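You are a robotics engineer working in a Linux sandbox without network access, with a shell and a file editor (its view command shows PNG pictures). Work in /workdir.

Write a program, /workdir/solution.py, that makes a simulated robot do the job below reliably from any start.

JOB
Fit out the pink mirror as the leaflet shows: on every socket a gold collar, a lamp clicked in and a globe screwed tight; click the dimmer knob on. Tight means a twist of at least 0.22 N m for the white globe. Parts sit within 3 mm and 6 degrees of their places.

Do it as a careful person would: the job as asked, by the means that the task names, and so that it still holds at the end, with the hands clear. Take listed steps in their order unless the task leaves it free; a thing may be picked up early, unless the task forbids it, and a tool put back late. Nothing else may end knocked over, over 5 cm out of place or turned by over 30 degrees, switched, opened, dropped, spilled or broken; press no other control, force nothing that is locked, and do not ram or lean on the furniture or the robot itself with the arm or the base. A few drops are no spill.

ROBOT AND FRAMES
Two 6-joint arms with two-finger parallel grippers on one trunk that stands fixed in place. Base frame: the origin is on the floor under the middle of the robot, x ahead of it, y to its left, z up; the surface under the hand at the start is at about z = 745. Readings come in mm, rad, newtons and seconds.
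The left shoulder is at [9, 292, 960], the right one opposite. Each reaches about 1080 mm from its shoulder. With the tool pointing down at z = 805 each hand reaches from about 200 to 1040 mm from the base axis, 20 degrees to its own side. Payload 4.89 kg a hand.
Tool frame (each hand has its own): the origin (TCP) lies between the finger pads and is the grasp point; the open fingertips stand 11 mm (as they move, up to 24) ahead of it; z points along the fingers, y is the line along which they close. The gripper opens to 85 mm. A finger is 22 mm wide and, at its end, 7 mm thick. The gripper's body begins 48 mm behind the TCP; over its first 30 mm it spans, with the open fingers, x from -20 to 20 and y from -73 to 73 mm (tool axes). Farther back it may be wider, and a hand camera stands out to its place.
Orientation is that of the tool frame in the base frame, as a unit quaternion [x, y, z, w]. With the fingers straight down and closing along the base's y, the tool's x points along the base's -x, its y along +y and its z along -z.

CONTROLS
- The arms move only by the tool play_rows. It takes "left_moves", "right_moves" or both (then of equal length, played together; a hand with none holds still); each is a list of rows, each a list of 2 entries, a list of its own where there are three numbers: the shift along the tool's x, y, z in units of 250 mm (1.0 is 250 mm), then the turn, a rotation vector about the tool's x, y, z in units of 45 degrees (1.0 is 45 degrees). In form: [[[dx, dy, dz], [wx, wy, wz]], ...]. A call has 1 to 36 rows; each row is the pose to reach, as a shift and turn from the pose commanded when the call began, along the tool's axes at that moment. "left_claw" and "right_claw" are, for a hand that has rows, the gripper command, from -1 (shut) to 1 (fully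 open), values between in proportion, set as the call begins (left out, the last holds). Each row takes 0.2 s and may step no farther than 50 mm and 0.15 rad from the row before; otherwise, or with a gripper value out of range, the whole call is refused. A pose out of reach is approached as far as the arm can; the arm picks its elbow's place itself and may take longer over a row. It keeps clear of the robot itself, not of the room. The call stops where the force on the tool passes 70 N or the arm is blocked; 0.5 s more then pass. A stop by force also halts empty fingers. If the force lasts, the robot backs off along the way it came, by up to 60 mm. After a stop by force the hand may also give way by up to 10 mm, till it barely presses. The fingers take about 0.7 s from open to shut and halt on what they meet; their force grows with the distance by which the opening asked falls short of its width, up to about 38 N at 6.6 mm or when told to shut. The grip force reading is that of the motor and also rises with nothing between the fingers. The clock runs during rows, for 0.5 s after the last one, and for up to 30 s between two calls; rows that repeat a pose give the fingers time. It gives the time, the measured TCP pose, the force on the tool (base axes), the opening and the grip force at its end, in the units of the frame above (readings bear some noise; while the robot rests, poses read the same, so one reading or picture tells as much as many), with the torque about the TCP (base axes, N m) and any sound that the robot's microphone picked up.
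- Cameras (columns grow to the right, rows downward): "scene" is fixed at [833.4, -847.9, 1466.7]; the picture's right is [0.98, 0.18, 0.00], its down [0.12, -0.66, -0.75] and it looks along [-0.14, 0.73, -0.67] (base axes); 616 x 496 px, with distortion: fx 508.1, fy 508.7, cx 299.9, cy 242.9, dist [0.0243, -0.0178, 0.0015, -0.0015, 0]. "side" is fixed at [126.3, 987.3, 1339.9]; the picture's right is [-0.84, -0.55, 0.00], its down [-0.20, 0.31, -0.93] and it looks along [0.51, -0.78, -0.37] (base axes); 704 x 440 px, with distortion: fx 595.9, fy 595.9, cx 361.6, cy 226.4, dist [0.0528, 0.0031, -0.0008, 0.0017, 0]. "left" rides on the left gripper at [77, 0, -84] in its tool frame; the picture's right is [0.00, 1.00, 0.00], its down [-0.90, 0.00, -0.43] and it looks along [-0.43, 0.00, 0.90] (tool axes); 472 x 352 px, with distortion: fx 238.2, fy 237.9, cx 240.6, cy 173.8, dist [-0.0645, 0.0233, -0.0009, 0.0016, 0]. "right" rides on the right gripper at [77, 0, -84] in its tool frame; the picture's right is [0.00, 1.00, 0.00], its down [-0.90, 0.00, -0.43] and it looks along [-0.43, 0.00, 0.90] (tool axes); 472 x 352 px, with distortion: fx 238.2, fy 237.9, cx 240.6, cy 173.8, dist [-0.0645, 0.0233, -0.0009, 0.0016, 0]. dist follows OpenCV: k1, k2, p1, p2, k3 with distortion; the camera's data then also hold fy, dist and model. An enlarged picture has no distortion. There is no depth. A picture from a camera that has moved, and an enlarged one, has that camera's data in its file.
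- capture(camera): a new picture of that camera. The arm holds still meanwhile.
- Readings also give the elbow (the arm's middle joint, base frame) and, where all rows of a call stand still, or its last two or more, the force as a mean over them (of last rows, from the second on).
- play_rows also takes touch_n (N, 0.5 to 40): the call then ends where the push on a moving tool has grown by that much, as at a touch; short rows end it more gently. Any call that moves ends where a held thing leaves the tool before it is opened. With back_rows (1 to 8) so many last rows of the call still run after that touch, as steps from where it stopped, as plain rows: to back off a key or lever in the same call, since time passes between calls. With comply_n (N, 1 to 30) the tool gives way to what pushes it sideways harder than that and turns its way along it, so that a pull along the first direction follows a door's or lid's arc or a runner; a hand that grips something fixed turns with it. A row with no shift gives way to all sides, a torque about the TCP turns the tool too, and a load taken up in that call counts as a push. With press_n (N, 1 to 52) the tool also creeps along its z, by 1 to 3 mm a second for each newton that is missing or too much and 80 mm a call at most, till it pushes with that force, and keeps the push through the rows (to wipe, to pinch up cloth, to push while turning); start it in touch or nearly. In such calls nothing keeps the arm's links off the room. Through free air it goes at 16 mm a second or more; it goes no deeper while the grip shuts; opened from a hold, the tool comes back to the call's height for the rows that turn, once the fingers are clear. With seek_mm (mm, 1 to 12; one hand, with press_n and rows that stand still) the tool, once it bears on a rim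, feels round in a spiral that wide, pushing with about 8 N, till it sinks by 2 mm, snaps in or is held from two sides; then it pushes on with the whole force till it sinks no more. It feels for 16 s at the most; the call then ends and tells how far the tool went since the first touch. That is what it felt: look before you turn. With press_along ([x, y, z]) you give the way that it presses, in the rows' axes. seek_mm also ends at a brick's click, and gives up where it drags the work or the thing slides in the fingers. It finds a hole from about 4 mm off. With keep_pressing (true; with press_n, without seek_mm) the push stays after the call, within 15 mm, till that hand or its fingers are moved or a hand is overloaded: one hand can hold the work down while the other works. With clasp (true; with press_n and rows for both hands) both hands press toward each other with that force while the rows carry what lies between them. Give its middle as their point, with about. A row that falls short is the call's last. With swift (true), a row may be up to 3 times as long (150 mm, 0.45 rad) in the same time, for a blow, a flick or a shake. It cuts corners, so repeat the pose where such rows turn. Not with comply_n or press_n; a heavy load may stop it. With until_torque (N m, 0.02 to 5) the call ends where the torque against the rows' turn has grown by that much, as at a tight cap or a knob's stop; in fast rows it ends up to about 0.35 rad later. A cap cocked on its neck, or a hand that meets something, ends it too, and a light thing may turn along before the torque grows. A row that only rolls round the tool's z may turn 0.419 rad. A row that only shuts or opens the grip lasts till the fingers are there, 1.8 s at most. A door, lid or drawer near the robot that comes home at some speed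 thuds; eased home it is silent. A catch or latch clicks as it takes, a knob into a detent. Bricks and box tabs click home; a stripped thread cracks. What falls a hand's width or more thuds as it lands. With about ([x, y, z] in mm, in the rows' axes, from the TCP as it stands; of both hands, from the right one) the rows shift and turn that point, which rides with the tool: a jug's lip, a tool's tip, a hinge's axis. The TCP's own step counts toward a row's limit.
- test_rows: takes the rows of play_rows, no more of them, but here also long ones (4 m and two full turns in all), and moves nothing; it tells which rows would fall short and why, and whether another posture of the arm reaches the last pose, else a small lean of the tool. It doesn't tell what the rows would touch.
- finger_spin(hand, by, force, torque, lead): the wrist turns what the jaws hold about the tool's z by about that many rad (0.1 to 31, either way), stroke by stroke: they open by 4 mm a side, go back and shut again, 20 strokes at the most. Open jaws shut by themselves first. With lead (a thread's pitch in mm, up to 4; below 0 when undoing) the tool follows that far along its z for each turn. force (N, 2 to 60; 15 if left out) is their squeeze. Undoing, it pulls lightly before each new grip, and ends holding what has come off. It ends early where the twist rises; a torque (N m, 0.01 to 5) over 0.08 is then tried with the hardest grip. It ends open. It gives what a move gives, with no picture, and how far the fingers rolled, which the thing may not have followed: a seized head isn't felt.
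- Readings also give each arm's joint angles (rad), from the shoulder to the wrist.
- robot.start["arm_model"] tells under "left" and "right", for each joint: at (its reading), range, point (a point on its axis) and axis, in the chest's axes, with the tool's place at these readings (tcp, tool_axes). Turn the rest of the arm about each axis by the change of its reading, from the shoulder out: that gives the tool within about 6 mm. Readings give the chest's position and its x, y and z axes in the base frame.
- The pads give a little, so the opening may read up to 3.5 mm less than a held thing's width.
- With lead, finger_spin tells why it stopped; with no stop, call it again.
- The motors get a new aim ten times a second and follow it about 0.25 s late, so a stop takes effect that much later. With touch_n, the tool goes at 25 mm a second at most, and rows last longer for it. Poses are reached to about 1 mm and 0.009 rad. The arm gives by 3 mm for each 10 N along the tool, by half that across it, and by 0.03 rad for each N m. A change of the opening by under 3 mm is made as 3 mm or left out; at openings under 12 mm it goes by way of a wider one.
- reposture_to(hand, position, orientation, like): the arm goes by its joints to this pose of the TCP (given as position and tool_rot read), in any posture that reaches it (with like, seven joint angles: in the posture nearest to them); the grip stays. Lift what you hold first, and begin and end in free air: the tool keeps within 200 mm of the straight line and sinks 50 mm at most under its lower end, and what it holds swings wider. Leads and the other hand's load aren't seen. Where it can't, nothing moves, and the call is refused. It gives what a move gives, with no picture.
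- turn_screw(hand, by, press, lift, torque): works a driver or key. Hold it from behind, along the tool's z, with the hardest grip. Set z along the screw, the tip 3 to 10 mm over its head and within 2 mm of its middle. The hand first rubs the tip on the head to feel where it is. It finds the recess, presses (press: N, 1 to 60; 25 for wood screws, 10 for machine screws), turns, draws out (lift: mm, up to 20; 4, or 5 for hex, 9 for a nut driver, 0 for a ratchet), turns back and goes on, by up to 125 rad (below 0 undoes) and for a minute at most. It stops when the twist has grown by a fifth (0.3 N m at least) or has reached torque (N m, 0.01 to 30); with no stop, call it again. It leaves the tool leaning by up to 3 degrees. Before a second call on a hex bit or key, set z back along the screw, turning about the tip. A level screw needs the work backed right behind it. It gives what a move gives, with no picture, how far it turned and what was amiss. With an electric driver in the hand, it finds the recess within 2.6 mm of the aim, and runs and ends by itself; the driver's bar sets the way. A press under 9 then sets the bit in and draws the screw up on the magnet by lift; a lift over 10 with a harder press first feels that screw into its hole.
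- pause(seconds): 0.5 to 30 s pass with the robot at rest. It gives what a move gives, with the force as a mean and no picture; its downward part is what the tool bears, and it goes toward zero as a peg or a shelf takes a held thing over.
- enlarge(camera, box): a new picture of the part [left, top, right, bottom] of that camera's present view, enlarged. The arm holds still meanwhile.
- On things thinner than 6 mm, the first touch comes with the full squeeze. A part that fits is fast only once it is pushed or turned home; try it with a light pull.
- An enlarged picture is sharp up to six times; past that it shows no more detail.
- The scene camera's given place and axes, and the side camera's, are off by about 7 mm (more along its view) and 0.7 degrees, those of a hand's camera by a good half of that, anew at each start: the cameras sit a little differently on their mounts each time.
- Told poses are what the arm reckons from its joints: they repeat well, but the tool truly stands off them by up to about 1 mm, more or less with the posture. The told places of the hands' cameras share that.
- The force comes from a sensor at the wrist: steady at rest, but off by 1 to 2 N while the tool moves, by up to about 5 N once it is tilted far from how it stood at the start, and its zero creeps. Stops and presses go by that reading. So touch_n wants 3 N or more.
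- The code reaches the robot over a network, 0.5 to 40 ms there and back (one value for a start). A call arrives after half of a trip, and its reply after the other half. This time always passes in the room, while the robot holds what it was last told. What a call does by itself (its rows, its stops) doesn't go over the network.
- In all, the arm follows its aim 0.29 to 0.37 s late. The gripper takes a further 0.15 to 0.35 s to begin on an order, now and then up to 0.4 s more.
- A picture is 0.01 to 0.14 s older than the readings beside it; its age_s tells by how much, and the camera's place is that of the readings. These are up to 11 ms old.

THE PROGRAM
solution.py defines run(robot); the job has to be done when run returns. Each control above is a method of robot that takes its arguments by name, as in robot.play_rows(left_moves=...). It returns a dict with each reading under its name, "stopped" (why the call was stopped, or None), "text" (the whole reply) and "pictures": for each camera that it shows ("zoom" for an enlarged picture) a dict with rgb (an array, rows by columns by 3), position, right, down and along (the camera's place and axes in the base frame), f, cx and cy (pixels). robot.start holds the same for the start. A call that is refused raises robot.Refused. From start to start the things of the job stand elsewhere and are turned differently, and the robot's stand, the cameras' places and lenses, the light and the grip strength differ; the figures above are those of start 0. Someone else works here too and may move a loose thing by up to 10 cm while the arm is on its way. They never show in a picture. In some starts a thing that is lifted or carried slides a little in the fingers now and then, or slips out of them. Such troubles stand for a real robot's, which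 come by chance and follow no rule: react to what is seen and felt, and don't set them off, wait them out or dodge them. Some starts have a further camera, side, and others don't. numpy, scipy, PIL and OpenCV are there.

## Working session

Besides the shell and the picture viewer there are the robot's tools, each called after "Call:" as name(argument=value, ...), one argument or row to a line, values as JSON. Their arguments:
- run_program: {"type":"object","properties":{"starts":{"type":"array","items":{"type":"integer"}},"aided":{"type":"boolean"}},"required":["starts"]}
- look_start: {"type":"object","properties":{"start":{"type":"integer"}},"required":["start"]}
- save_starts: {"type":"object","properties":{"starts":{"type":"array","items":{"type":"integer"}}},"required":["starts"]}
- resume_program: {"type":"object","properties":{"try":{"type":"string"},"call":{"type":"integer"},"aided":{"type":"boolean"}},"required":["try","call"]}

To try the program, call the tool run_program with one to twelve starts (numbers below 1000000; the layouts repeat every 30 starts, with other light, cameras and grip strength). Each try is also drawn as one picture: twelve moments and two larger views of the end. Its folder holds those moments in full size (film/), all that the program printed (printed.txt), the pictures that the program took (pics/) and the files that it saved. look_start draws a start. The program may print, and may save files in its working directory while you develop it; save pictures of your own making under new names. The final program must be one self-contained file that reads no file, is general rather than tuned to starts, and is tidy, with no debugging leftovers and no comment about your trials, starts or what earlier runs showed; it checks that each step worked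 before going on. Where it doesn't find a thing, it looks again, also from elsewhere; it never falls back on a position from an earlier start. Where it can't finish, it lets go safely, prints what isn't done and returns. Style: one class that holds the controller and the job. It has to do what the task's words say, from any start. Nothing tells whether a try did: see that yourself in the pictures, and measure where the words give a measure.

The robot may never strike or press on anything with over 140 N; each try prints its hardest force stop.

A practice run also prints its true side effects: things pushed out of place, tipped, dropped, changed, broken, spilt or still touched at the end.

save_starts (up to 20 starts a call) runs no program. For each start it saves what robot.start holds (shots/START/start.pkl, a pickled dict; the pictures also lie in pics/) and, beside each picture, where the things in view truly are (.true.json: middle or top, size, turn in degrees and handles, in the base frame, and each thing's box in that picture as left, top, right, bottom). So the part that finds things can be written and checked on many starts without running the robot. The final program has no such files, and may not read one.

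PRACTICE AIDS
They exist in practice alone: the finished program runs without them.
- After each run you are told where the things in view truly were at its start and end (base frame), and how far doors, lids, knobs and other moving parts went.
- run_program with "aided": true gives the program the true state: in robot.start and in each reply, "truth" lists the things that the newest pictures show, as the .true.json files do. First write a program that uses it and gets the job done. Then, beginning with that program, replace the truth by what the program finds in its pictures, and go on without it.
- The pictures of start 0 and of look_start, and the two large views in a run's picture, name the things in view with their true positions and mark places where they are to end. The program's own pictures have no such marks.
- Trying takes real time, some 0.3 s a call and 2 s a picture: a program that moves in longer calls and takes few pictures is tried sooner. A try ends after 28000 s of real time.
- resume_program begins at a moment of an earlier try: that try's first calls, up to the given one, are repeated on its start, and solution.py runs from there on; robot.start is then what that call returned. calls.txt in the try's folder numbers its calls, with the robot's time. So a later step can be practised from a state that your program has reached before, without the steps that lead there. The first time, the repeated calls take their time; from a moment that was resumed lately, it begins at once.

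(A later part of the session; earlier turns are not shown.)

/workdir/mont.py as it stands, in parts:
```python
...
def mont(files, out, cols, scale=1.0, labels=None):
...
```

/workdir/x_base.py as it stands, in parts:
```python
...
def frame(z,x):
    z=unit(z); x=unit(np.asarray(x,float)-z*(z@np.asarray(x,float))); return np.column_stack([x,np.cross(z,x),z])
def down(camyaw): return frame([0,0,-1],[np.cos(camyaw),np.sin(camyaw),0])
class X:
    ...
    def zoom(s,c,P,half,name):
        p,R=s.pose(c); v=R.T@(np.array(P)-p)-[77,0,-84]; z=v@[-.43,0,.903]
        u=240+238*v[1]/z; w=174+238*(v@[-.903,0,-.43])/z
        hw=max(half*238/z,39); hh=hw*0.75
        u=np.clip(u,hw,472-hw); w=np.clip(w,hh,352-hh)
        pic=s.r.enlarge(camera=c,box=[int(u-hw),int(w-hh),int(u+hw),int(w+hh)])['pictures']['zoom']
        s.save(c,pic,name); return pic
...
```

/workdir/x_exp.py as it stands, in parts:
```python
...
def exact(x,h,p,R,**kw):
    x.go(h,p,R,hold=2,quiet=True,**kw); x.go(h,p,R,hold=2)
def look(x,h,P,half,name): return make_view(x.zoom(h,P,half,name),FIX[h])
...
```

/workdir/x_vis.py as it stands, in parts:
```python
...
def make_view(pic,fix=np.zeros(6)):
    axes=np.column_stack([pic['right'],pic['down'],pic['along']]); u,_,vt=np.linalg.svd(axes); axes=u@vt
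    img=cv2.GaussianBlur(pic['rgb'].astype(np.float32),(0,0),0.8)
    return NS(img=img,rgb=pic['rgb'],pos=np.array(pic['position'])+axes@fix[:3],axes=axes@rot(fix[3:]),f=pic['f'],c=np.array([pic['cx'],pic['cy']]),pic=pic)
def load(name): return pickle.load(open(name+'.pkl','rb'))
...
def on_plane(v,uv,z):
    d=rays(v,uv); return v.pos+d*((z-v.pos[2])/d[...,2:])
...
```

```bash
cd /workdir; cat x_base.py; cat x_vis.py
```

```text
import numpy as np, cv2, pickle, time
from scipy.spatial.transform import Rotation as Rot
np.set_printoptions(precision=2,suppress=True,linewidth=200)
DOWN=np.array([[-1,0,0],[0,1,0],[0,0,-1.]])
def rot(v): return cv2.Rodrigues(np.asarray(v,float))[0]
def rotvec(R): return Rot.from_matrix(R).as_rotvec()
def unit(v): v=np.asarray(v,float); return v/np.linalg.norm(v)
def rz(a): return rot([0,0,a])
def swing(a,b):
    c=np.cross(a,b); s=np.linalg.norm(c)
    return c/s*np.arctan2(s,a@b) if s>1e-9 else np.zeros(3)
def frame(z,x):
    z=unit(z); x=unit(np.asarray(x,float)-z*(z@np.asarray(x,float))); return np.column_stack([x,np.cross(z,x),z])
def down(camyaw): return frame([0,0,-1],[np.cos(camyaw),np.sin(camyaw),0])
class X:
    def __init__(s,robot):
        s.r=robot; s.last=dict(robot.start); s.model=robot.start.get('arm_model') or pickle.load(open('/workdir/shots/0/start.pkl','rb'))['arm_model']
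    def call(s,name,**kw):
        r=getattr(s.r,name)(**kw); s.last.update(r); return r
    def pose(s,h):
        return np.array(s.last[h+'_position'],float),Rot.from_quat(s.last[h+'_tool_rot']).as_matrix()
    def fk(s,h,q):
        m=s.model[h]; R=np.eye(3); t=np.array(s.last['chest position'],float); ax=[]; pt=[]
        for j in range(7):
            a=np.array(m['axis'][j]); c=np.array(m['point'][j])
            ax.append(R@a); pt.append(R@c+t)
            Rj=rot(a*(q[j]-m['at'][j])); t=R@(c-Rj@c)+t; R=R@Rj
        return R@m['tcp']+t,R@np.array(m['tool_axes']).T,np.array(ax),np.array(pt)
    def ik(s,h,q,p,R):
        q=np.array(q,float)
        for _ in range(12):
            p1,R1,ax,pt=s.fk(h,q)
            e=np.r_[(p-p1)/300,rotvec(R@R1.T)]
            if np.linalg.norm(e)<2e-3: return q
            J=np.vstack([np.cross(ax,p1-pt).T/300,ax.T])
            q+=J.T@np.linalg.solve(J@J.T+1e-4*np.eye(6),e)
        return None
    def plan(s,h,p,R,step,astep):
        p0,R0=s.pose(h); w=swing(R0[:,2],R[:,2]); roll=rotvec((rot(w)@R0).T@R)[2]
        for k in range(2):
            def at(u): return p0+(p-p0)*u, rot(w*u)@R0@rz(roll*u)
            q=s.last[h+'_joint angles']; m=int(np.hypot(roll,np.linalg.norm(w))/0.4+np.linalg.norm(p-p0)/150)+1
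            for i in range(1,m+1):
                q=s.ik(h,q,*at(i/m))
                if q is None: print('no ik'); break
            if q is None or abs(q[6])<3.04 or k: break
            roll-=np.sign(roll)*2*np.pi
        n=max(1,int(np.ceil(max(np.linalg.norm(p-p0)/step,np.hypot(roll,np.linalg.norm(w))/astep))))
        return at,n
    def move(s,goals,claws={},step=45,astep=0.14,hold=0,quiet=False,**kw):
        plans={h:s.plan(h,np.array(g[0],float),s.pose(h)[1] if g[1] is None else g[1],step,astep) for h,g in goals.items()}
        n=max(v[1] for v in plans.values()); us=[k/n for k in range(1,n+1)]+[1]*hold
        base={h:s.pose(h) for h in goals}
        while us:
            part,us=us[:20],us[20:]
            if len(us)<=2 and hold: part,us=part+us,[]
            a={}
            for h,(at,_) in plans.items():
                p0,R0=base[h]
                a[h+'_moves']=[[list(R0.T@(at(u)[0]-p0)/250),list(rotvec(R0.T@at(u)[1])/(np.pi/4))] for u in part]
                base[h]=at(part[-1])
                if h in claws: a[h+'_claw']=claws[h]
            r=s.call('play_rows',**a,**kw)
            if r['stopped']: break
        if not quiet:
            for h in goals: s.show(h,r,np.array(goals[h][0]))
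        return r
    def show(s,h,r,goal=None):
        extra=[l for l in r['text'].split('\n') if l!=r['stopped'] and not l.startswith(('t:','left_','right_','chest','left joints','right joints'))]
        print(h[0],'t',r.get('t'),'' if goal is None else goal,'->',s.last[h+'_position'],'F',s.last[h+'_wrist_force'],'T',s.last[h+'_torque'],'w',s.last[h+'_width'],s.last[h+'_gripper_force'],(r['stopped'] or '').replace('the commanded pose now lies on the row','').replace('as far along as the tool got',''),extra or '')
    def go(s,h,p,R=None,claw=None,**kw):
        return s.move({h:(p,R)},{} if claw is None else {h:claw},**kw)
    def grip(s,h,width,rows=1,**kw):
        r=s.call('play_rows',**{h+'_moves':[[[0,0,0],[0,0,0]]]*rows,h+'_claw':float(np.clip(width/42.5-1,-1,1))},**kw); s.show(h,r); return r
    def cap(s,c,name=None):
        p=s.r.capture(camera=c)['pictures'][c]
        if name: s.save(c,p,name)
        return p
    def save(s,c,pic,name):
        pic=dict(pic); pic['cam']=c; pic['tools']={h:s.pose(h) for h in('left','right')}; pic['q']={h:s.last[h+'_joint angles'] for h in('left','right')}
        cv2.imwrite(name+'.png',pic['rgb'][:,:,::-1]); pickle.dump(pic,open(name+'.pkl','wb'))
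    def zoom(s,c,P,half,name):
        p,R=s.pose(c); v=R.T@(np.array(P)-p)-[77,0,-84]; z=v@[-.43,0,.903]
        u=240+238*v[1]/z; w=174+238*(v@[-.903,0,-.43])/z
        hw=max(half*238/z,39); hh=hw*0.75
        u=np.clip(u,hw,472-hw); w=np.clip(w,hh,352-hh)
        pic=s.r.enlarge(camera=c,box=[int(u-hw),int(w-hh),int(u+hw),int(w+hh)])['pictures']['zoom']
        s.save(c,pic,name); return pic
def claw(w): return float(np.clip(w/42.5-1,-1,1))
import numpy as np, cv2, pickle, json
from types import SimpleNamespace as NS
from scipy.optimize import least_squares
from x_base import *
def make_view(pic,fix=np.zeros(6)):
    axes=np.column_stack([pic['right'],pic['down'],pic['along']]); u,_,vt=np.linalg.svd(axes); axes=u@vt
    img=cv2.GaussianBlur(pic['rgb'].astype(np.float32),(0,0),0.8)
    return NS(img=img,rgb=pic['rgb'],pos=np.array(pic['position'])+axes@fix[:3],axes=axes@rot(fix[3:]),f=pic['f'],c=np.array([pic['cx'],pic['cy']]),pic=pic)
def load(name): return pickle.load(open(name+'.pkl','rb'))
def project(v,P):
    c=(np.asarray(P,float)-v.pos)@v.axes
    return c[...,:2]/c[...,2:]*v.f+v.c
def rays(v,uv):
    d=(np.asarray(uv,float)-v.c)/v.f
    d=np.concatenate([d,np.ones(d.shape[:-1]+(1,))],-1)@v.axes.T
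    return d/np.linalg.norm(d,axis=-1,keepdims=True)
def on_plane(v,uv,z):
    d=rays(v,uv); return v.pos+d*((z-v.pos[2])/d[...,2:])
def sample(img,uv):
    uv=uv.astype(np.float32); return cv2.remap(img,uv[...,0],uv[...,1],cv2.INTER_LINEAR,borderMode=cv2.BORDER_REPLICATE)
def edge_offsets(v,uv,nrm,reach,sign=0):
    s=np.arange(-reach,reach+.25,.5)
    g=np.gradient(sample(v.img,uv[:,None]+nrm[:,None]*s[:,None]),axis=1)*2
    sc=np.linalg.norm(g,axis=2) if sign==0 else sign*g.sum(2)/np.sqrt(3)
    k=np.clip(sc.argmax(1),1,len(s)-2); i=np.arange(len(uv)); a,b,c=sc[i,k-1],sc[i,k],sc[i,k+1]
    return s[k]+.5*np.clip(.5*(a-c)/np.minimum(a-2*b+c,-1e-6),-1,1),b
def inside(shape,L,slack):
    h=L[...,2]; r=np.hypot(L[...,0],L[...,1]); out=np.zeros(h.shape,bool)
    for h0,h1,r0,r1,bore in shape['solids']:
        out|=(h>h0+slack)&(h<h1-slack)&(r<r0+(r1-r0)*(h-h0)/(h1-h0)-slack)&(r>=bore+slack*(bore>0))
    for h0,h1,a,b in shape.get('boxes',()): out|=(h>h0+slack)&(h<h1-slack)&(abs(L[...,0])<a-slack)&(abs(L[...,1])<b-slack)
    for hc,rc in shape.get('balls',()): out|=np.hypot(r,h-hc)<rc-slack
    return out
def outline(shape,eye,gap=1.5):
    P=[];T=[];I=[]
    for i,(h,r) in enumerate(shape['rings']):
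        a=np.arange(0,2*np.pi,gap/r); c,s=np.cos(a),np.sin(a)
        P.append(np.c_[r*c,r*s,0*a+h]); T.append(np.c_[-s,c,0*a]); I.append(np.full(len(a),i))
    d=np.hypot(*eye[:2]); b=np.arctan2(eye[1],eye[0])
    for i,(h0,h1,r) in enumerate(shape['walls']):
        if d>r*1.5:
            hs=np.arange(h0+gap/2,h1,gap)
            for a in(b+np.arccos(r/d),b-np.arccos(r/d)):
                P.append(np.c_[0*hs+r*np.cos(a),0*hs+r*np.sin(a),hs]); T.append(np.tile([0,0,1.],(len(hs),1))); I.append(np.full(len(hs),100+i))
    for hc,r in shape.get('balls',()):
        e=eye-[0,0,hc]; D=np.linalg.norm(e); F=frame(e,[.3,.5,.81]); a=np.arange(0,2*np.pi,gap/r); c,s=np.cos(a),np.sin(a); k=r*np.sqrt(1-(r/D)**2)
        P.append(np.c_[k*c,k*s,0*a+r*r/D]@F.T+[0,0,hc]); T.append(np.c_[-s,c,0*a]@F.T); I.append(np.full(len(a),200))
    for h0,h1,a,b in shape.get('boxes',()):
        segs=[((sa*a,sb*b,h0),(sa*a,sb*b,h1)) for sa in(1,-1) for sb in(1,-1)]+[((-a,sb*b,h),(a,sb*b,h)) for sb in(1,-1) for h in(h0,h1)]+[((sa*a,-b,h),(sa*a,b,h)) for sa in(1,-1) for h in(h0,h1)]
        for A,B in np.array(segs,float):
            n=int(np.linalg.norm(B-A)/gap*2); P.append(A+np.outer((np.arange(n)+.5)/n,B-A)); T.append(np.tile(unit(B-A),(n,1))); I.append(np.full(n,300))
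    P,T,I=np.vstack(P),np.vstack(T),np.concatenate(I)
    d=eye-P; d/=np.linalg.norm(d,axis=1,keepdims=True)
    ok=~inside(shape,P[:,None]+d[:,None]*np.r_[0,.7,1.5,np.arange(2.5,45,1.5)][:,None],.15).any(1)
    return P[ok],T[ok],I[ok]
def fit(shape,views,p,R,reaches=(3,2,1,.6,.4),verbose=False):
    for reach in reaches:
        rows=[];res=[];ids=[];ws=[]
        for v in views:
            L,T,I=outline(shape,R.T@(v.pos-p)); P=L@R.T+p; uv=project(v,P)
            t=project(v,P+T@R.T*.1)-uv; n=np.c_[t[:,1],-t[:,0]]/np.linalg.norm(t,axis=1,keepdims=True)
            ok=(uv>3).all(1)&(uv<np.array(v.img.shape[1::-1])-4).all(1); P,uv,n,I=P[ok],uv[ok],n[ok],I[ok]
            sc=v.f/((p-v.pos)@v.axes[:,2])
            d,st=edge_offsets(v,uv,n,max(1.5,round(reach*sc)))
            g=np.stack([((project(v,P+e*.01)-uv)*n).sum(1)/.01 for e in np.eye(3)],1)/sc
            rows.append(np.c_[g,np.cross(P-p,g)]); res.append(d/sc); ws.append(np.minimum(st/8,1)); ids.append(I)
        J,r,w,I=np.vstack(rows),np.concatenate(res),np.concatenate(ws),np.concatenate(ids); x=np.zeros(6)
        for _ in range(5):
            W=w/(1+((r-J@x)/(reach*.25))**2)
            x=np.linalg.solve(J.T@(J*W[:,None])+np.diag([.01]*3+[1]*3),J.T@(W*r))
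        p=p+x[:3]; R=rot(x[3:])@R
    e=r-J@x
    return p,R,np.mean((abs(e)<.25)*w)
def draw(shape,v,p,R):
    im=np.ascontiguousarray(v.rgb[:,:,::-1]).copy()
    L,_,_=outline(shape,R.T@(v.pos-p))
    for u in project(v,L@R.T+p): cv2.circle(im,tuple((u*16).astype(int)),12,(0,0,255),-1,cv2.LINE_AA,4)
    return im
def lamp(hw=10,ht=27,rw=7.5,ry=6.9,ch=2,rt=5,bl=8,ba=5,bb=1.4): return dict(boxes=[(-bl,0,ba,bb)],solids=[(0,hw,rw,rw,0),(hw,ht-ch,ry,ry,0),(ht-ch,ht,ry,rt,0)],rings=[(0,rw),(hw,rw),(hw,ry),(ht,rt)],walls=[(0,hw,rw),(hw,ht-ch,ry)])
def collar(ro=20.5,ri=12.7,h=9): return dict(solids=[(0,h,ro,ro,ri-1.2)],rings=[(h,ro),(h,ri),(0,ro)],walls=[(0,h,ro)])

def globe(r=22.5,hc=30.5,rn=15.3,hn=15,rb=11.5): return dict(solids=[(0,hn,rn,rn,0)],balls=[(hc,r)],rings=[(0,rn),(0,rb)],walls=[(0,hn,rn)])
```

```bash
cd /workdir; cat x_cal.py; cat x_exp.py; cat solution.py; cat tr.py mont.py
```

```text
from x_vis import *
import glob,os
def slot_fit(v,P0):
    res=4; g=np.arange(-30*res,30*res+1)/res
    G=np.stack(np.meshgrid(P0[0]+g,P0[1]+g,[804.],indexing='ij'),-1)[:,:,0]
    im=sample(v.img,project(v,G)).mean(2)
    t=np.arange(-9*res,9*res+1)/res; A,B=np.meshgrid(t,t,indexing='ij')
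    T=np.where((abs(A)<2)&(abs(B)<6),0,1).astype(np.float32)
    m=cv2.matchTemplate(im,T,cv2.TM_CCOEFF_NORMED); i,j=np.unravel_index(m.argmax(),m.shape)
    par=np.array([*G[i+9*res,j+9*res][:2],np.pi/2,6,2.])
    def model(p):
        u=np.array([np.cos(p[2]),np.sin(p[2]),0]); w=np.array([-u[1],u[0],0]); c=np.array([p[0],p[1],804])
        P=[];N=[]
        for s in(1,-1):
            for k in np.linspace(-.85,.85,15): P.append(c+u*k*p[3]+s*w*p[4]); N.append(s*w)
            for k in np.linspace(-.6,.6,6): P.append(c+w*k*p[4]+s*u*p[3]); N.append(s*u)
        return np.array(P),np.array(N)
    for reach in(8,4,2):
        P,N=model(par); uv=project(v,P); tg=project(v,P+np.cross(N,[0,0,1])*.1)-uv; n=np.stack([tg[:,1],-tg[:,0]],1); n/=np.linalg.norm(n,axis=1,keepdims=True)
        n*=np.sign(((project(v,P+N*.1)-uv)*n).sum(1))[:,None]
        d,st=edge_offsets(v,uv,n,reach,1); tgt=uv+n*d[:,None]
        r=least_squares(lambda p:((project(v,model(p)[0])-tgt)*n).sum(1),par,loss='cauchy',f_scale=.5); par=r.x
    return par,np.median(abs(r.fun)),m.max()
if __name__=='__main__':
  for h in('left','right'):
    obs=[]; sg=1 if h=='left' else -1
    for k in range(11):
        pic=load(f'runs/005_start0/{h}_{k}_sock'); v=make_view(pic)
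        par,e,m=slot_fit(v,[685,-40+sg*118]); obs.append((6,pic,project(v,[*par[:2],804]),par))
    pos=[(a,b) for a in(-65,10,85) for b in(-118,118)]
    for i,(dx,dy) in enumerate(pos):
        for j in range(2):
            pic=load(f'runs/005_start0/{h}_s{i}_{j}'); v=make_view(pic)
            par,e,m=slot_fit(v,[750+dx,-40+dy]); obs.append((i,pic,project(v,[*par[:2],804]),par))
    own=1 if h=='left' else 0
    obs=[(own if o[0]==6 else o[0],)+o[1:] for o in obs]
    def res(x,obs=obs):
        out=[]
        for i,pic,uv,_ in obs:
            v=make_view({**pic,'rgb':pic['rgb'][:2,:2]},x[:6]); P=x[6+3*i:9+3*i]
            out.append((project(v,P)-uv)/v.f*((P-v.pos)@v.axes[:,2]))
        return np.concatenate(out+[(x[8::3]-804)*3])
    x0=np.r_[np.zeros(6),np.array([[750+a,-40+b,804] for a,b in pos]).ravel()]
    r=least_squares(res,x0,x_scale=[1]*3+[.005]*3+[1]*18,loss='cauchy',f_scale=.2)
    print(h,'fix',r.x[:3],np.degrees(r.x[3:6]),'rms mm',r.fun.std()); print(r.x[6:].reshape(-1,3)-[755,-40,0]); 
    np.save(f'fix0_{h}.npy',r.x[:6])
    if 0: print(np.array([slot_fit(make_view(o[1],r.x[:6]),o[3])[0][2:]*[57.3,2,2] for o in obs]).T)
import sys; sys.path.insert(0,'/workdir')
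from x_vis import *
FIX={h:np.load(f'/workdir/fix0_{h}.npy') for h in('left','right')}
S2=np.sqrt(.5)
def exact(x,h,p,R,**kw):
    x.go(h,p,R,hold=2,quiet=True,**kw); x.go(h,p,R,hold=2)
def look(x,h,P,half,name): return make_view(x.zoom(h,P,half,name),FIX[h])
def rel(x,h,p,R):
    tp,tR=x.pose(h); return tR.T@(p-tp),tR.T@R
def world(x,h,g):
    tp,tR=x.pose(h); return tp+tR@g[0],tR@g[1]
import sys; sys.path.insert(0,'/workdir')
from x_exp import *
def run(robot):
    t0=time.time()
    x=X(robot); h='left'
    x.call('pause',seconds=.5)
    def tr(): print('   ',[ (t['centre'],t['yaw'],t['tilt']) for t in robot.capture(camera='scene')['truth'] if ('globe' in t['name'] and t['centre'][0]<700) or 'mirror' in t['name']],'q6',x.last['left_joint angles'][6],'real %.0f'%(time.time()-t0))
    def roll(a,step,lead=0,hold=0,**kw):
        n=int(np.ceil(abs(a)/step)); rows=[[[0,0,lead*a*k/n/2/np.pi/250],[0,0,a*k/n/(np.pi/4)]] for k in range(1,n+1)]
        if abs(a)>3.1:
            r=roll(a/2,step,lead,**kw)
            return r if r['stopped'] else roll(a/2,step,lead,**kw)
        r=x.call('play_rows',left_moves=rows+[rows[-1]]*hold,**kw); x.show(h,r); return r
    tr()
    for k in range(5):
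        r=roll(x.last['left_joint angles'][6]+2.9,.25,lead=2,until_torque=0.12); tr()
        if r['stopped']: break
        x.grip(h,54); roll(-5.8,.41); x.grip(h,39)
    x.grip(h,54); roll(-(2.9-x.last['left_joint angles'][6]),.41); x.grip(h,0); tr()
    for k in range(22):
        r=roll(.04,.02,hold=2); print('    mean',{k:v for k,v in r.items() if 'mean' in k})
        if k%4==3: tr()
import json,glob,pickle
def truth(i):
    seen={}
    for f in sorted(glob.glob(f'shots/{i}/pics/*.true.json')):
        for t in json.load(open(f))['things']:
            seen[(t['name'],tuple(t['centre']))]=t
    return list(seen.values())
if __name__=='__main__':
    import collections
    names=collections.Counter()
    for i in range(30):
        T=truth(i)
        s=pickle.load(open(f'shots/{i}/start.pkl','rb'))
        c=collections.Counter(t['name'] for t in T)
        names.update(c)
        m=[t for t in T if 'mirror' in t['name']][0]
        print(i,len(T),list(c.values()),m['centre'],m['yaw'],m['size'],m['foot_top_z'],list(s['pictures']),s['left_position'],s['right_position'],s['chest position'])
    print(names)
    for i in (1,2,4):
        for t in truth(i): print(i,t['name'],t['centre'],t['size'],t['yaw'],t['tilt'],t['foot_top_z'])
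import sys, cv2, numpy as np
def mont(files, out, cols, scale=1.0, labels=None):
    ims=[cv2.imread(f) if isinstance(f,str) else f for f in files]
    ims=[cv2.resize(i,None,fx=scale,fy=scale,interpolation=cv2.INTER_CUBIC if scale>1 else cv2.INTER_AREA) for i in ims]
    h=max(i.shape[0] for i in ims); w=max(i.shape[1] for i in ims)
    rows=(len(ims)+cols-1)//cols
    M=np.zeros((rows*h,cols*w,3),np.uint8)
    for k,i in enumerate(ims):
        r,c=divmod(k,cols)
        M[r*h:r*h+i.shape[0],c*w:c*w+i.shape[1]]=i
        if labels: cv2.putText(M,str(labels[k]),(c*w+4,r*h+16),0,0.55,(0,255,255),1,cv2.LINE_AA)
    cv2.imwrite(out,M)
if __name__=='__main__':
    mont(sys.argv[4:],sys.argv[1],int(sys.argv[2]),float(sys.argv[3]),[f.split('/')[-1] for f in sys.argv[4:]])
```

View /workdir/start0/pics/000_scene.png

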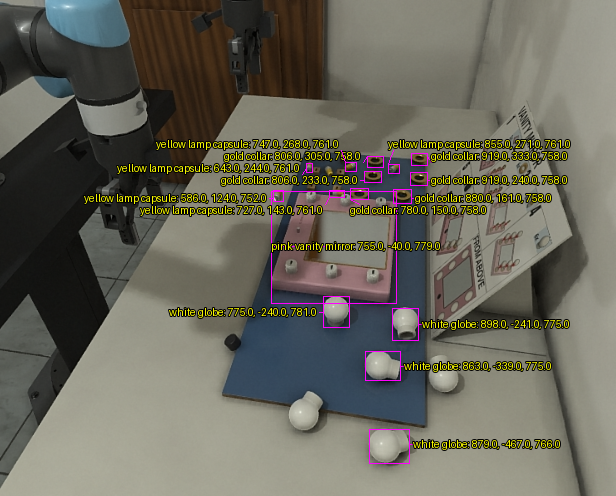

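```bash
cd /workdir; ls runs/004_start0/pics | head -60; cat runs/004_start0/calls.txt | head -40; cat base_explore.py | head -50; python3 -c "
import json;print(json.dumps(json.load(open('shots/0/pics/000_scene.true.json')))[:1500])"; ls shots/0/pics
```

```text
000_left.json
000_left.png
000_right.json
000_right.png
000_scene.json
000_scene.png
000_side.json
000_side.png
002_left.json
002_left.png
003_zoom.json
003_zoom.png
004_right.json
004_right.png
006_left.json
006_left.png
007_zoom.json
007_zoom.png
008_right.json
008_right.png
011_left.json
011_left.png
012_zoom.json
012_zoom.png
013_right.json
013_right.png
015_left.json
015_left.png
016_right.json
016_right.png
017_zoom.json
017_zoom.png
019_left.json
019_left.png
020_right.json
020_right.png
021_zoom.json
021_zoom.png
024_left.json
024_left.png
025_right.json
025_right.png
026_zoom.json
026_zoom.png
1 2.2 s play_rows
2 2.2 s capture
3 2.2 s enlarge
4 2.2 s capture
5 4.7 s play_rows
6 4.7 s capture
7 4.7 s enlarge
8 4.7 s capture
9 7.0 s play_rows
10 7.0 s capture
11 7.0 s enlarge
12 7.0 s capture
13 9.1 s play_rows
14 9.1 s capture
15 9.1 s capture
16 9.2 s enlarge
17 11.8 s play_rows
18 11.8 s capture
19 11.8 s capture
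20 11.8 s enlarge
21 13.4 s play_rows
22 13.4 s capture
23 13.4 s capture
24 13.5 s enlarge
import numpy as np, cv2, pickle, time
from scipy.spatial.transform import Rotation as Rot
DOWN=np.array([[-1,0,0],[0,1,0],[0,0,-1.]])
def rz(a): return Rot.from_euler('z',a).as_matrix()
class X:
    def __init__(s,robot):
        s.r=robot; s.last=robot.start; s.n=0
        s.cmd={h:s.pose(h) for h in('left','right')}
    def pose(s,h):
        return np.array(s.last[h+'_position'],float),Rot.from_quat(s.last[h+'_tool_rot']).as_matrix()
    def move(s,h,p,R=None,claw=None,step=40,astep=0.14,hold=0,**kw):
        p0,R0=s.cmd[h]; p=np.array(p,float); R=R0 if R is None else R
        d=R0.T@(p-p0); w=Rot.from_matrix(R0.T@R).as_rotvec()
        n=max(1,int(np.ceil(max(np.linalg.norm(d)/step,np.linalg.norm(w)/astep))))
        rows=[[list(d*k/n/250),list(w*k/n/(np.pi/4))] for k in range(1,n+1)]
        rows+=[rows[-1]]*hold
        a={h+'_moves':rows}
        if claw is not None: a[h+'_claw']=claw
        t=time.time()
        s.last=s.r.play_rows(**a,**kw)
        s.cmd[h]=(p,R)
        if s.last['stopped']: s.cmd[h]=s.pose(h)
        print('move',h,np.round(p,1),'->',s.last[h+'_position'],s.last['stopped'],'F',s.last[h+'_wrist_force'],'w',s.last[h+'_width'],'t',s.last['t'],list(s.last.get('pictures',{})),'real %.2f'%(time.time()-t))
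        return s.last
    def save(s,pic,name):
        cv2.imwrite(name+'.png',pic['rgb'][:,:,::-1]); pickle.dump(pic,open(name+'.pkl','wb'))
    def cap(s,c,name):
        t=time.time()
        r=s.r.capture(camera=c); s.save(r['pictures'][c],name); print('cap real %.2f'%(time.time()-t), r.get('t')); return r['pictures'][c]
    def zoom(s,c,pic,P,half,name):
        v=np.array(P)-pic['position']; z=v@pic['along']
        u=pic['cx']+pic['f']*(v@pic['right'])/z; w=pic['cy']+pic['f']*(v@pic['down'])/z
        hw=max(half*pic['f']/z,20); hh=hw*0.75
        t=time.time()
        try:
            r=s.r.enlarge(camera=c,box=[int(u-hw),int(w-hh),int(u+hw),int(w+hh)])
        except s.r.Refused as e:
            print('refused',e); return
        p=r['pictures']['zoom']; s.save(p,name); print('zoom',name,p['rgb'].shape,{k:v for k,v in p.items() if k!='rgb'},'real %.2f'%(time.time()-t), r.get('t'))
        return p
{"time_s": 0.0, "things": [{"name": "pink vanity mirror", "centre": [755.0, -40.0, 779.0], "size": [290.0, 225.0, 50.0], "yaw": -90.0, "tilt": 0, "foot_top_z": [754.0, 804.0], "box": [271, 191, 396, 303]}, {"name": "gold collar", "centre": [919.0, 333.0, 758.0], "size": [41.0, 41.0, 9.0], "yaw": -170.0, "tilt": 0, "foot_top_z": [754.0, 763.0], "box": [411, 153, 427, 165]}, {"name": "gold collar", "centre": [919.0, 240.0, 758.0], "size": [41.0, 41.0, 9.0], "yaw": 84.0, "tilt": 0, "foot_top_z": [754.0, 763.0], "box": [410, 172, 427, 185]}, {"name": "gold collar", "centre": [880.0, 161.0, 758.0], "size": [41.0, 41.0, 9.0], "yaw": -90.0, "tilt": 0, "foot_top_z": [754.0, 763.0], "box": [393, 189, 411, 203]}, {"name": "gold collar", "centre": [806.0, 305.0, 758.0], "size": [41.0, 41.0, 9.0], "yaw": -90.0, "tilt": 0, "foot_top_z": [754.0, 763.0], "box": [367, 156, 383, 167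]}, {"name": "gold collar", "centre": [806.0, 233.0, 758.0], "size": [41.0, 41.0, 9.0], "yaw": -90.0, "tilt": 0, "foot_top_z": [754.0, 763.0], "box": [364, 171, 381, 182]}, {"name": "gold collar", "centre": [780.0, 150.0, 758.0], "size": [41.0, 41.0, 9.0], "yaw": 141.0, "tilt": 0, "foot_top_z": [754.0, 763.0], "box": [350, 188, 368, 199]}, {"name": "yellow lamp capsule", "centre": [855.0, 271.0, 761.0], "size": [15.0, 15.0, 35.0], "yaw": -19.0, "tilt": 93, "foot_top_z": [752.0, 771.0], "box": [388, 164, 399, 173]}, {"name": "white globe", "centre": [898.0, -241.0, 775.0], "size": [45.0, 43.0, 53.0], "yaw": -172.0, 
000_left.json
000_left.png
000_left.true.json
000_right.json
000_right.png
000_right.true.json
000_scene.json
000_scene.png
000_scene.true.json
000_side.json
000_side.png
000_side.true.json
```

```bash
cd /workdir; python3 - <<'E'
from mont import mont
import glob
fs=[]
for s in (1,2,7):
    z=sorted(glob.glob(f'runs/004_start{s}/pics/*zoom.png'))
    fs+=z
mont(fs,'v/a.png',4,0.85,[f.split('/')[1][4:]+' '+f.split('/')[-1][:3] for f in fs])
E
cat runs/004_start1/pics/003_zoom.json; cat x_m1.py; cat st.py
```

```text
{"position": [415.0, 339.4, 1053.4], "right": [-0.0006, 1.0, 0.0001], "down": [0.9024, 0.0005, 0.4311], "along": [0.4311, 0.0004, -0.9024], "f": 380.4, "cx": 245.6, "cy": 289.6, "age_s": 0.027}from x_vis import *
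from mont import mont
fix=np.load('fix0_right.npy'); ims=[]
v=make_view(load('runs/008_start0/inA'),fix); tp,tR=v.pic['tools']['right']
best=None
for rn in(14.5,15,15.3,15.6):
  for hc in(30,30.5,31):
    a=tR@unit([-.87,.45,-.2]); c=tp+tR@[0,0,9]
    p,R,q=fit(globe(rn=rn,hc=hc),[v],c-a*hc,frame(a,[0,0,1]),(5,3,2,1,.5,.4)); print(rn,hc,tR.T@(p+R[:,2]*hc-tp),tR.T@R[:,2],q)
    if best is None or q>best[0]: best=(q,draw(globe(rn=rn,hc=hc),v,p,R))
mont([best[1]],'v/a.png',1,1.5)
from tr import *
import numpy as np
for i in range(30):
    T=truth(i); m=np.array([t for t in T if 'mirror' in t['name']][0]['centre'])
    s=pickle.load(open(f'shots/{i}/start.pkl','rb'))
    print(i,'C',[(t['tilt']) for t in T if 'collar' in t['name']],'L',[(t['tilt'],int(t['foot_top_z'][1]-t['foot_top_z'][0])) for t in T if 'lamp' in t['name']],'G',[t['tilt'] for t in T if 'globe' in t['name']], [round(s['pictures'][c]['f']) for c in('left','right')],s['pictures']['left']['rgb'].shape[:2], s['arm_model']['left']['point'][0])
for n in('collar','lamp','globe'):
    P=np.array([t['centre'] for i in range(30) for t in truth(i) if n in t['name']])
    print(n,P.min(0),P.max(0))
```

View /workdir/v/a.png

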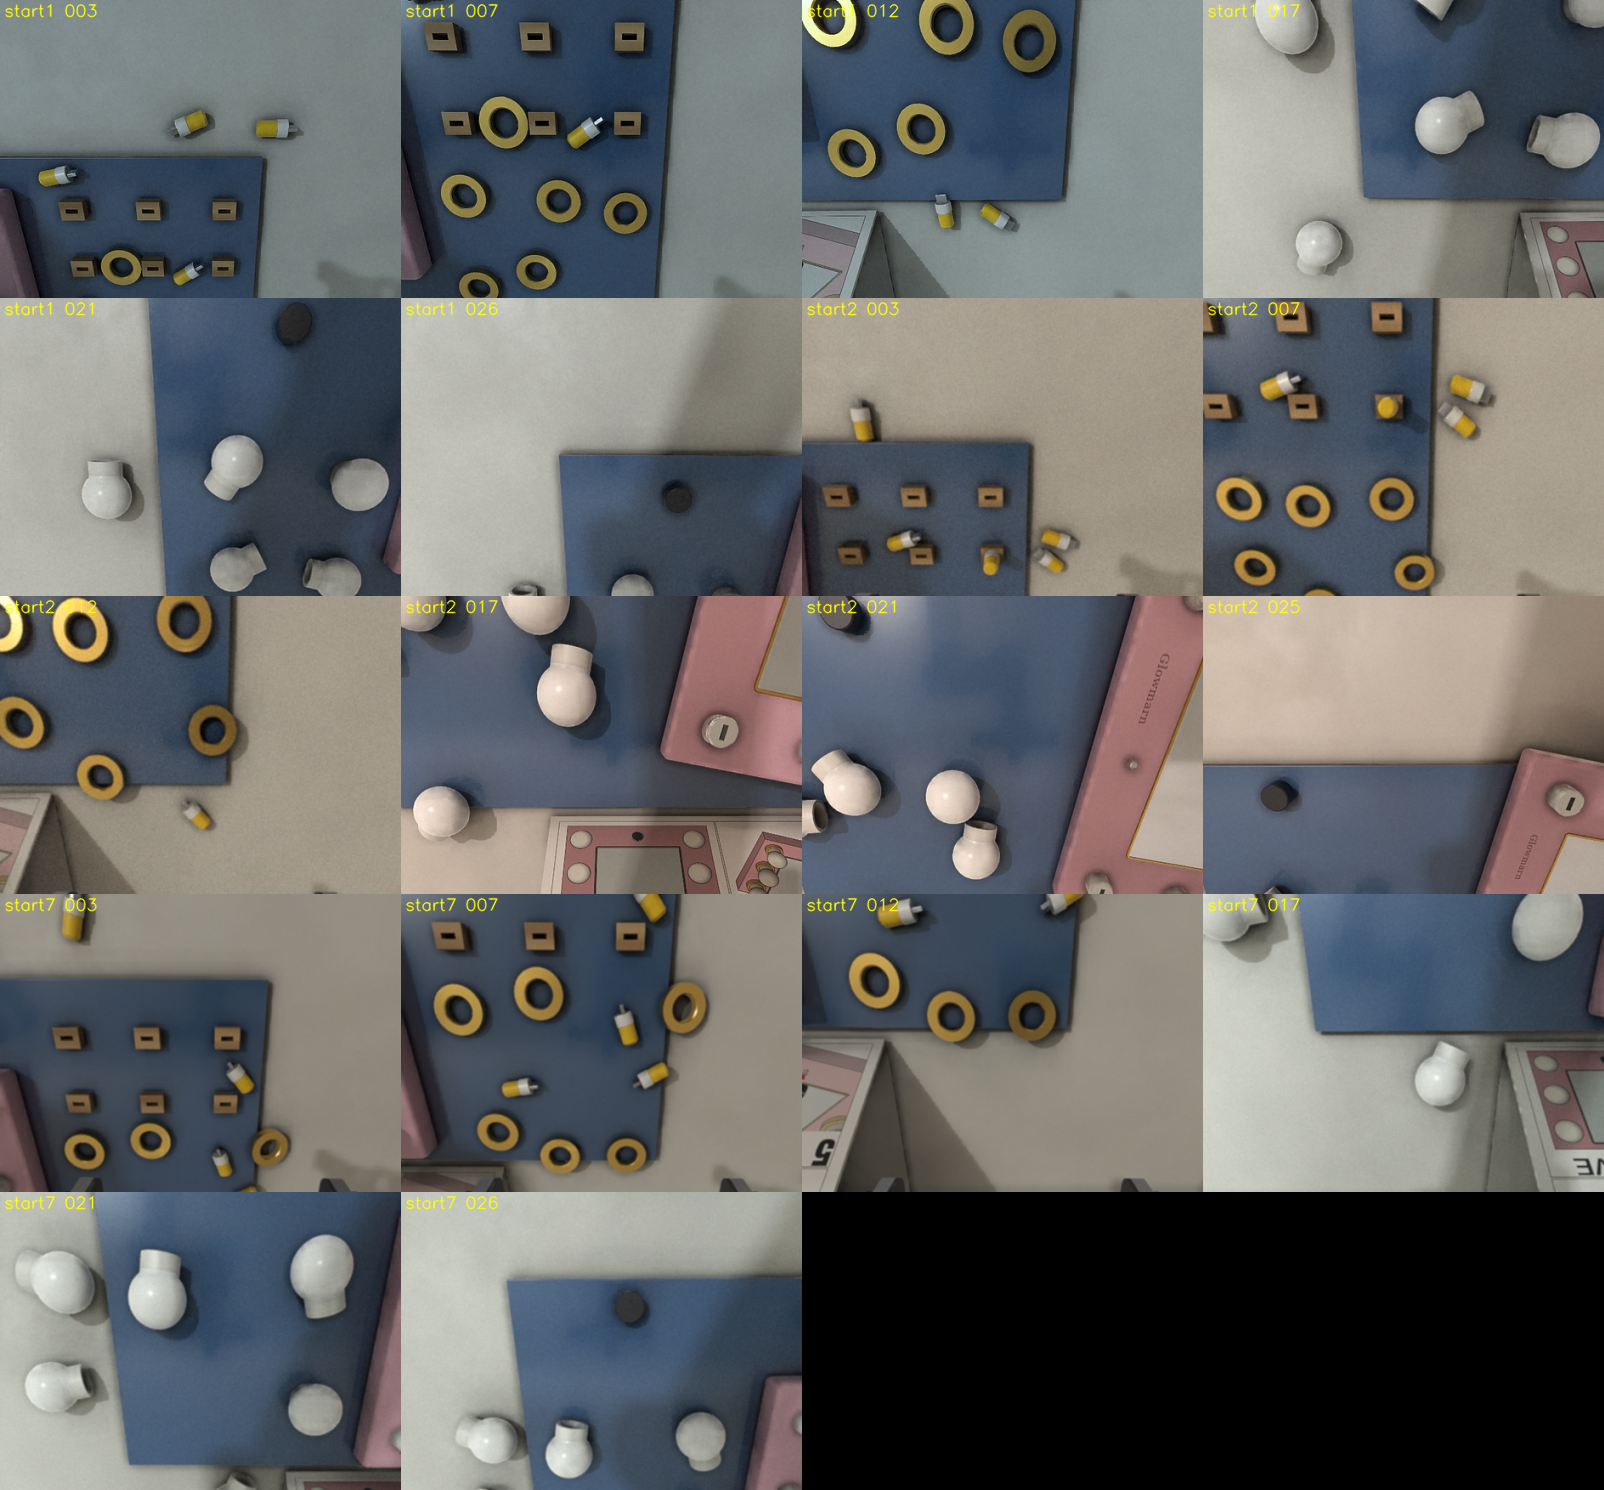

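```bash
cd /workdir; cat > solution.py <<'E'
import sys; sys.path.insert(0,'/workdir')
from x_exp import *
def run(robot):
    x=X(robot); h='right'
    x.go('left',[450,400,1000],down(np.pi),quiet=True)
    pic=robot.enlarge(camera='scene',box=[180,300,290,380])['pictures']['zoom']
    v=make_view(pic); g=cv2.GaussianBlur(v.img.max(2),(0,0),8); i,j=np.unravel_index(g.argmin(),g.shape)
    K=on_plane(v,np.array([j,i]),755); print(K)
    for k,a in enumerate((np.pi,np.pi/2+.3,np.pi*1.5-.3)):
        R=down(a); exact(x,h,K+[0,0,75]+R[:,0]*10,R); look(x,h,K,50,f'knob{k}')
    x.go(h,K+[0,0,150],down(np.pi),quiet=True)
    S=np.array([667,-40,792.])
    for k,a in enumerate((np.pi,np.pi/2+.3,np.pi*1.5-.3)):
        R=down(a); exact(x,h,S+[0,0,70]+R[:,0]*10,R); look(x,h,S,25,f'shaft{k}')
    R=frame([.6,0,-.8],[-1,0,0]); exact(x,h,S-R[:,2]*70,R); look(x,h,S,25,'shaft3')
    R=frame([0,.6,-.8],[0,-1,0]); x.go(h,S+[0,0,100],down(np.pi*1.5-.3),quiet=True); exact(x,h,S-R[:,2]*90,R); look(x,h,S,25,'shaft4')
    x.go(h,S+[0,0,120],down(np.pi),quiet=True)
    cv2.imwrite('leaf.png',robot.enlarge(camera='scene',box=[400,90,600,350])['pictures']['zoom']['rgb'][:,:,::-1])
E
```

```text
(no output)
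```

Call:
run_program(
  starts=[0],
  aided=true,
)

```text
start 0: the program ran to its end; ended at 46 s after 30 calls; force stops 0; side effects: none; picture: runs/011_start0/film.png
truly, at the start (base frame, mm): pink vanity mirror middle [755.0, -40.0, 779.0], turned -90.0 degrees; gold collar middle [919.0, 333.0, 758.0], turned -170.0 degrees; gold collar middle [919.0, 240.0, 758.0], turned 84.0 degrees; gold collar middle [880.0, 161.0, 758.0], turned -90.0 degrees; gold collar middle [806.0, 305.0, 758.0], turned -90.0 degrees; gold collar middle [806.0, 233.0, 758.0], turned -90.0 degrees; gold collar middle [780.0, 150.0, 758.0], turned 141.0 degrees; yellow lamp capsule middle [855.0, 271.0, 761.0], turned -19.0 degrees; white globe middle [898.0, -241.0, 775.0], turned -172.0 degrees; yellow lamp capsule middle [747.0, 268.0, 761.0], turned -56.0 degrees; white globe middle [863.0, -339.0, 775.0], turned -94.0 degrees; yellow lamp capsule middle [727.0, 143.0, 761.0], turned 53.0 degrees; white globe middle [879.0, -467.0, 766.0], turned -59.0 degrees; yellow lamp capsule middle [643.0, 244.0, 761.0], turned 15.0 degrees; white globe middle [775.0, -240.0, 781.0], turned -90.0 degrees; yellow lamp capsule middle [586.0, 124.0, 752.0], turned 160.0 degrees
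truly, at the end (base frame, mm): pink vanity mirror middle [755.0, -40.0, 779.0], turned -90.0 degrees; gold collar middle [919.0, 333.0, 758.0], turned -170.0 degrees; gold collar middle [919.0, 240.0, 758.0], turned 84.0 degrees; gold collar middle [880.0, 161.0, 758.0], turned -90.0 degrees; gold collar middle [806.0, 305.0, 758.0], turned -90.0 degrees; gold collar middle [806.0, 233.0, 758.0], turned -90.0 degrees; gold collar middle [780.0, 150.0, 758.0], turned 141.0 degrees; yellow lamp capsule middle [855.0, 271.0, 761.0], turned -19.0 degrees; white globe middle [898.0, -241.0, 775.0], turned -172.0 degrees; yellow lamp capsule middle [747.0, 268.0, 761.0], turned -56.0 degrees; white globe middle [863.0, -339.0, 775.0], turned -94.0 degrees; yellow lamp capsule middle [727.0, 143.0, 761.0], turned 53.0 degrees; white globe middle [879.0, -467.0, 766.0], turned -59.0 degrees; yellow lamp capsule middle [643.0, 244.0, 761.0], turned 15.0 degrees; white globe middle [775.0, -240.0, 781.0], turned -90.0 degrees; yellow lamp capsule middle [586.0, 124.0, 752.0], turned 160.0 degrees
[ 630.41 -338.37  755.  ]
r t 5.7 [ 620.41 -338.37  830.  ] -> [621.0, -337.7, 829.6] F [-0.2, 0.2, 0.7] T [-0.03, -0.02, 0.01] w 85.1 0.1  
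r t 10.0 [ 627.45 -328.82  830.  ] -> [627.4, -328.3, 830.3] F [0.1, 0.1, 0.9] T [0.01, 0.03, 0.0] w 85.1 0.0  
r t 16.0 [ 627.45 -347.93  830.  ] -> [626.8, -348.2, 830.7] F [-0.3, 0.0, 0.2] T [-0.04, -0.05, 0.0] w 85.1 0.0  
r t 22.2 [657. -40. 862.] -> [656.9, -39.9, 862.1] F [-0.1, 0.0, 0.8] T [0.0, 0.0, -0.02] w 85.1 0.0  
r t 26.5 [664.04 -30.45 862.  ] -> [664.1, -30.7, 862.0] F [-0.1, -0.4, 0.6] T [0.04, -0.02, 0.02] w 85.1 0.0  
r t 32.5 [664.04 -49.55 862.  ] -> [663.6, -50.4, 861.6] F [0.0, 0.7, 0.7] T [-0.11, 0.02, -0.02] w 85.1 0.1  
r t 37.0 [625. -40. 848.] -> [625.2, -40.4, 848.0] F [0.6, -0.5, 0.3] T [0.12, 0.07, 0.04] w 85.1 0.1  
r t 43.2 [667. -94. 864.] -> [666.9, -93.8, 863.8] F [1.8, -0.1, -1.1] T [0.07, 0.23, 0.16] w 85.1 0.0
```

```bash
cd /workdir; python3 mont.py v/a.png 3 1 runs/011_start0/knob?.png runs/011_start0/shaft?.png runs/011_start0/leaf.png
```

```text
(no output)
```

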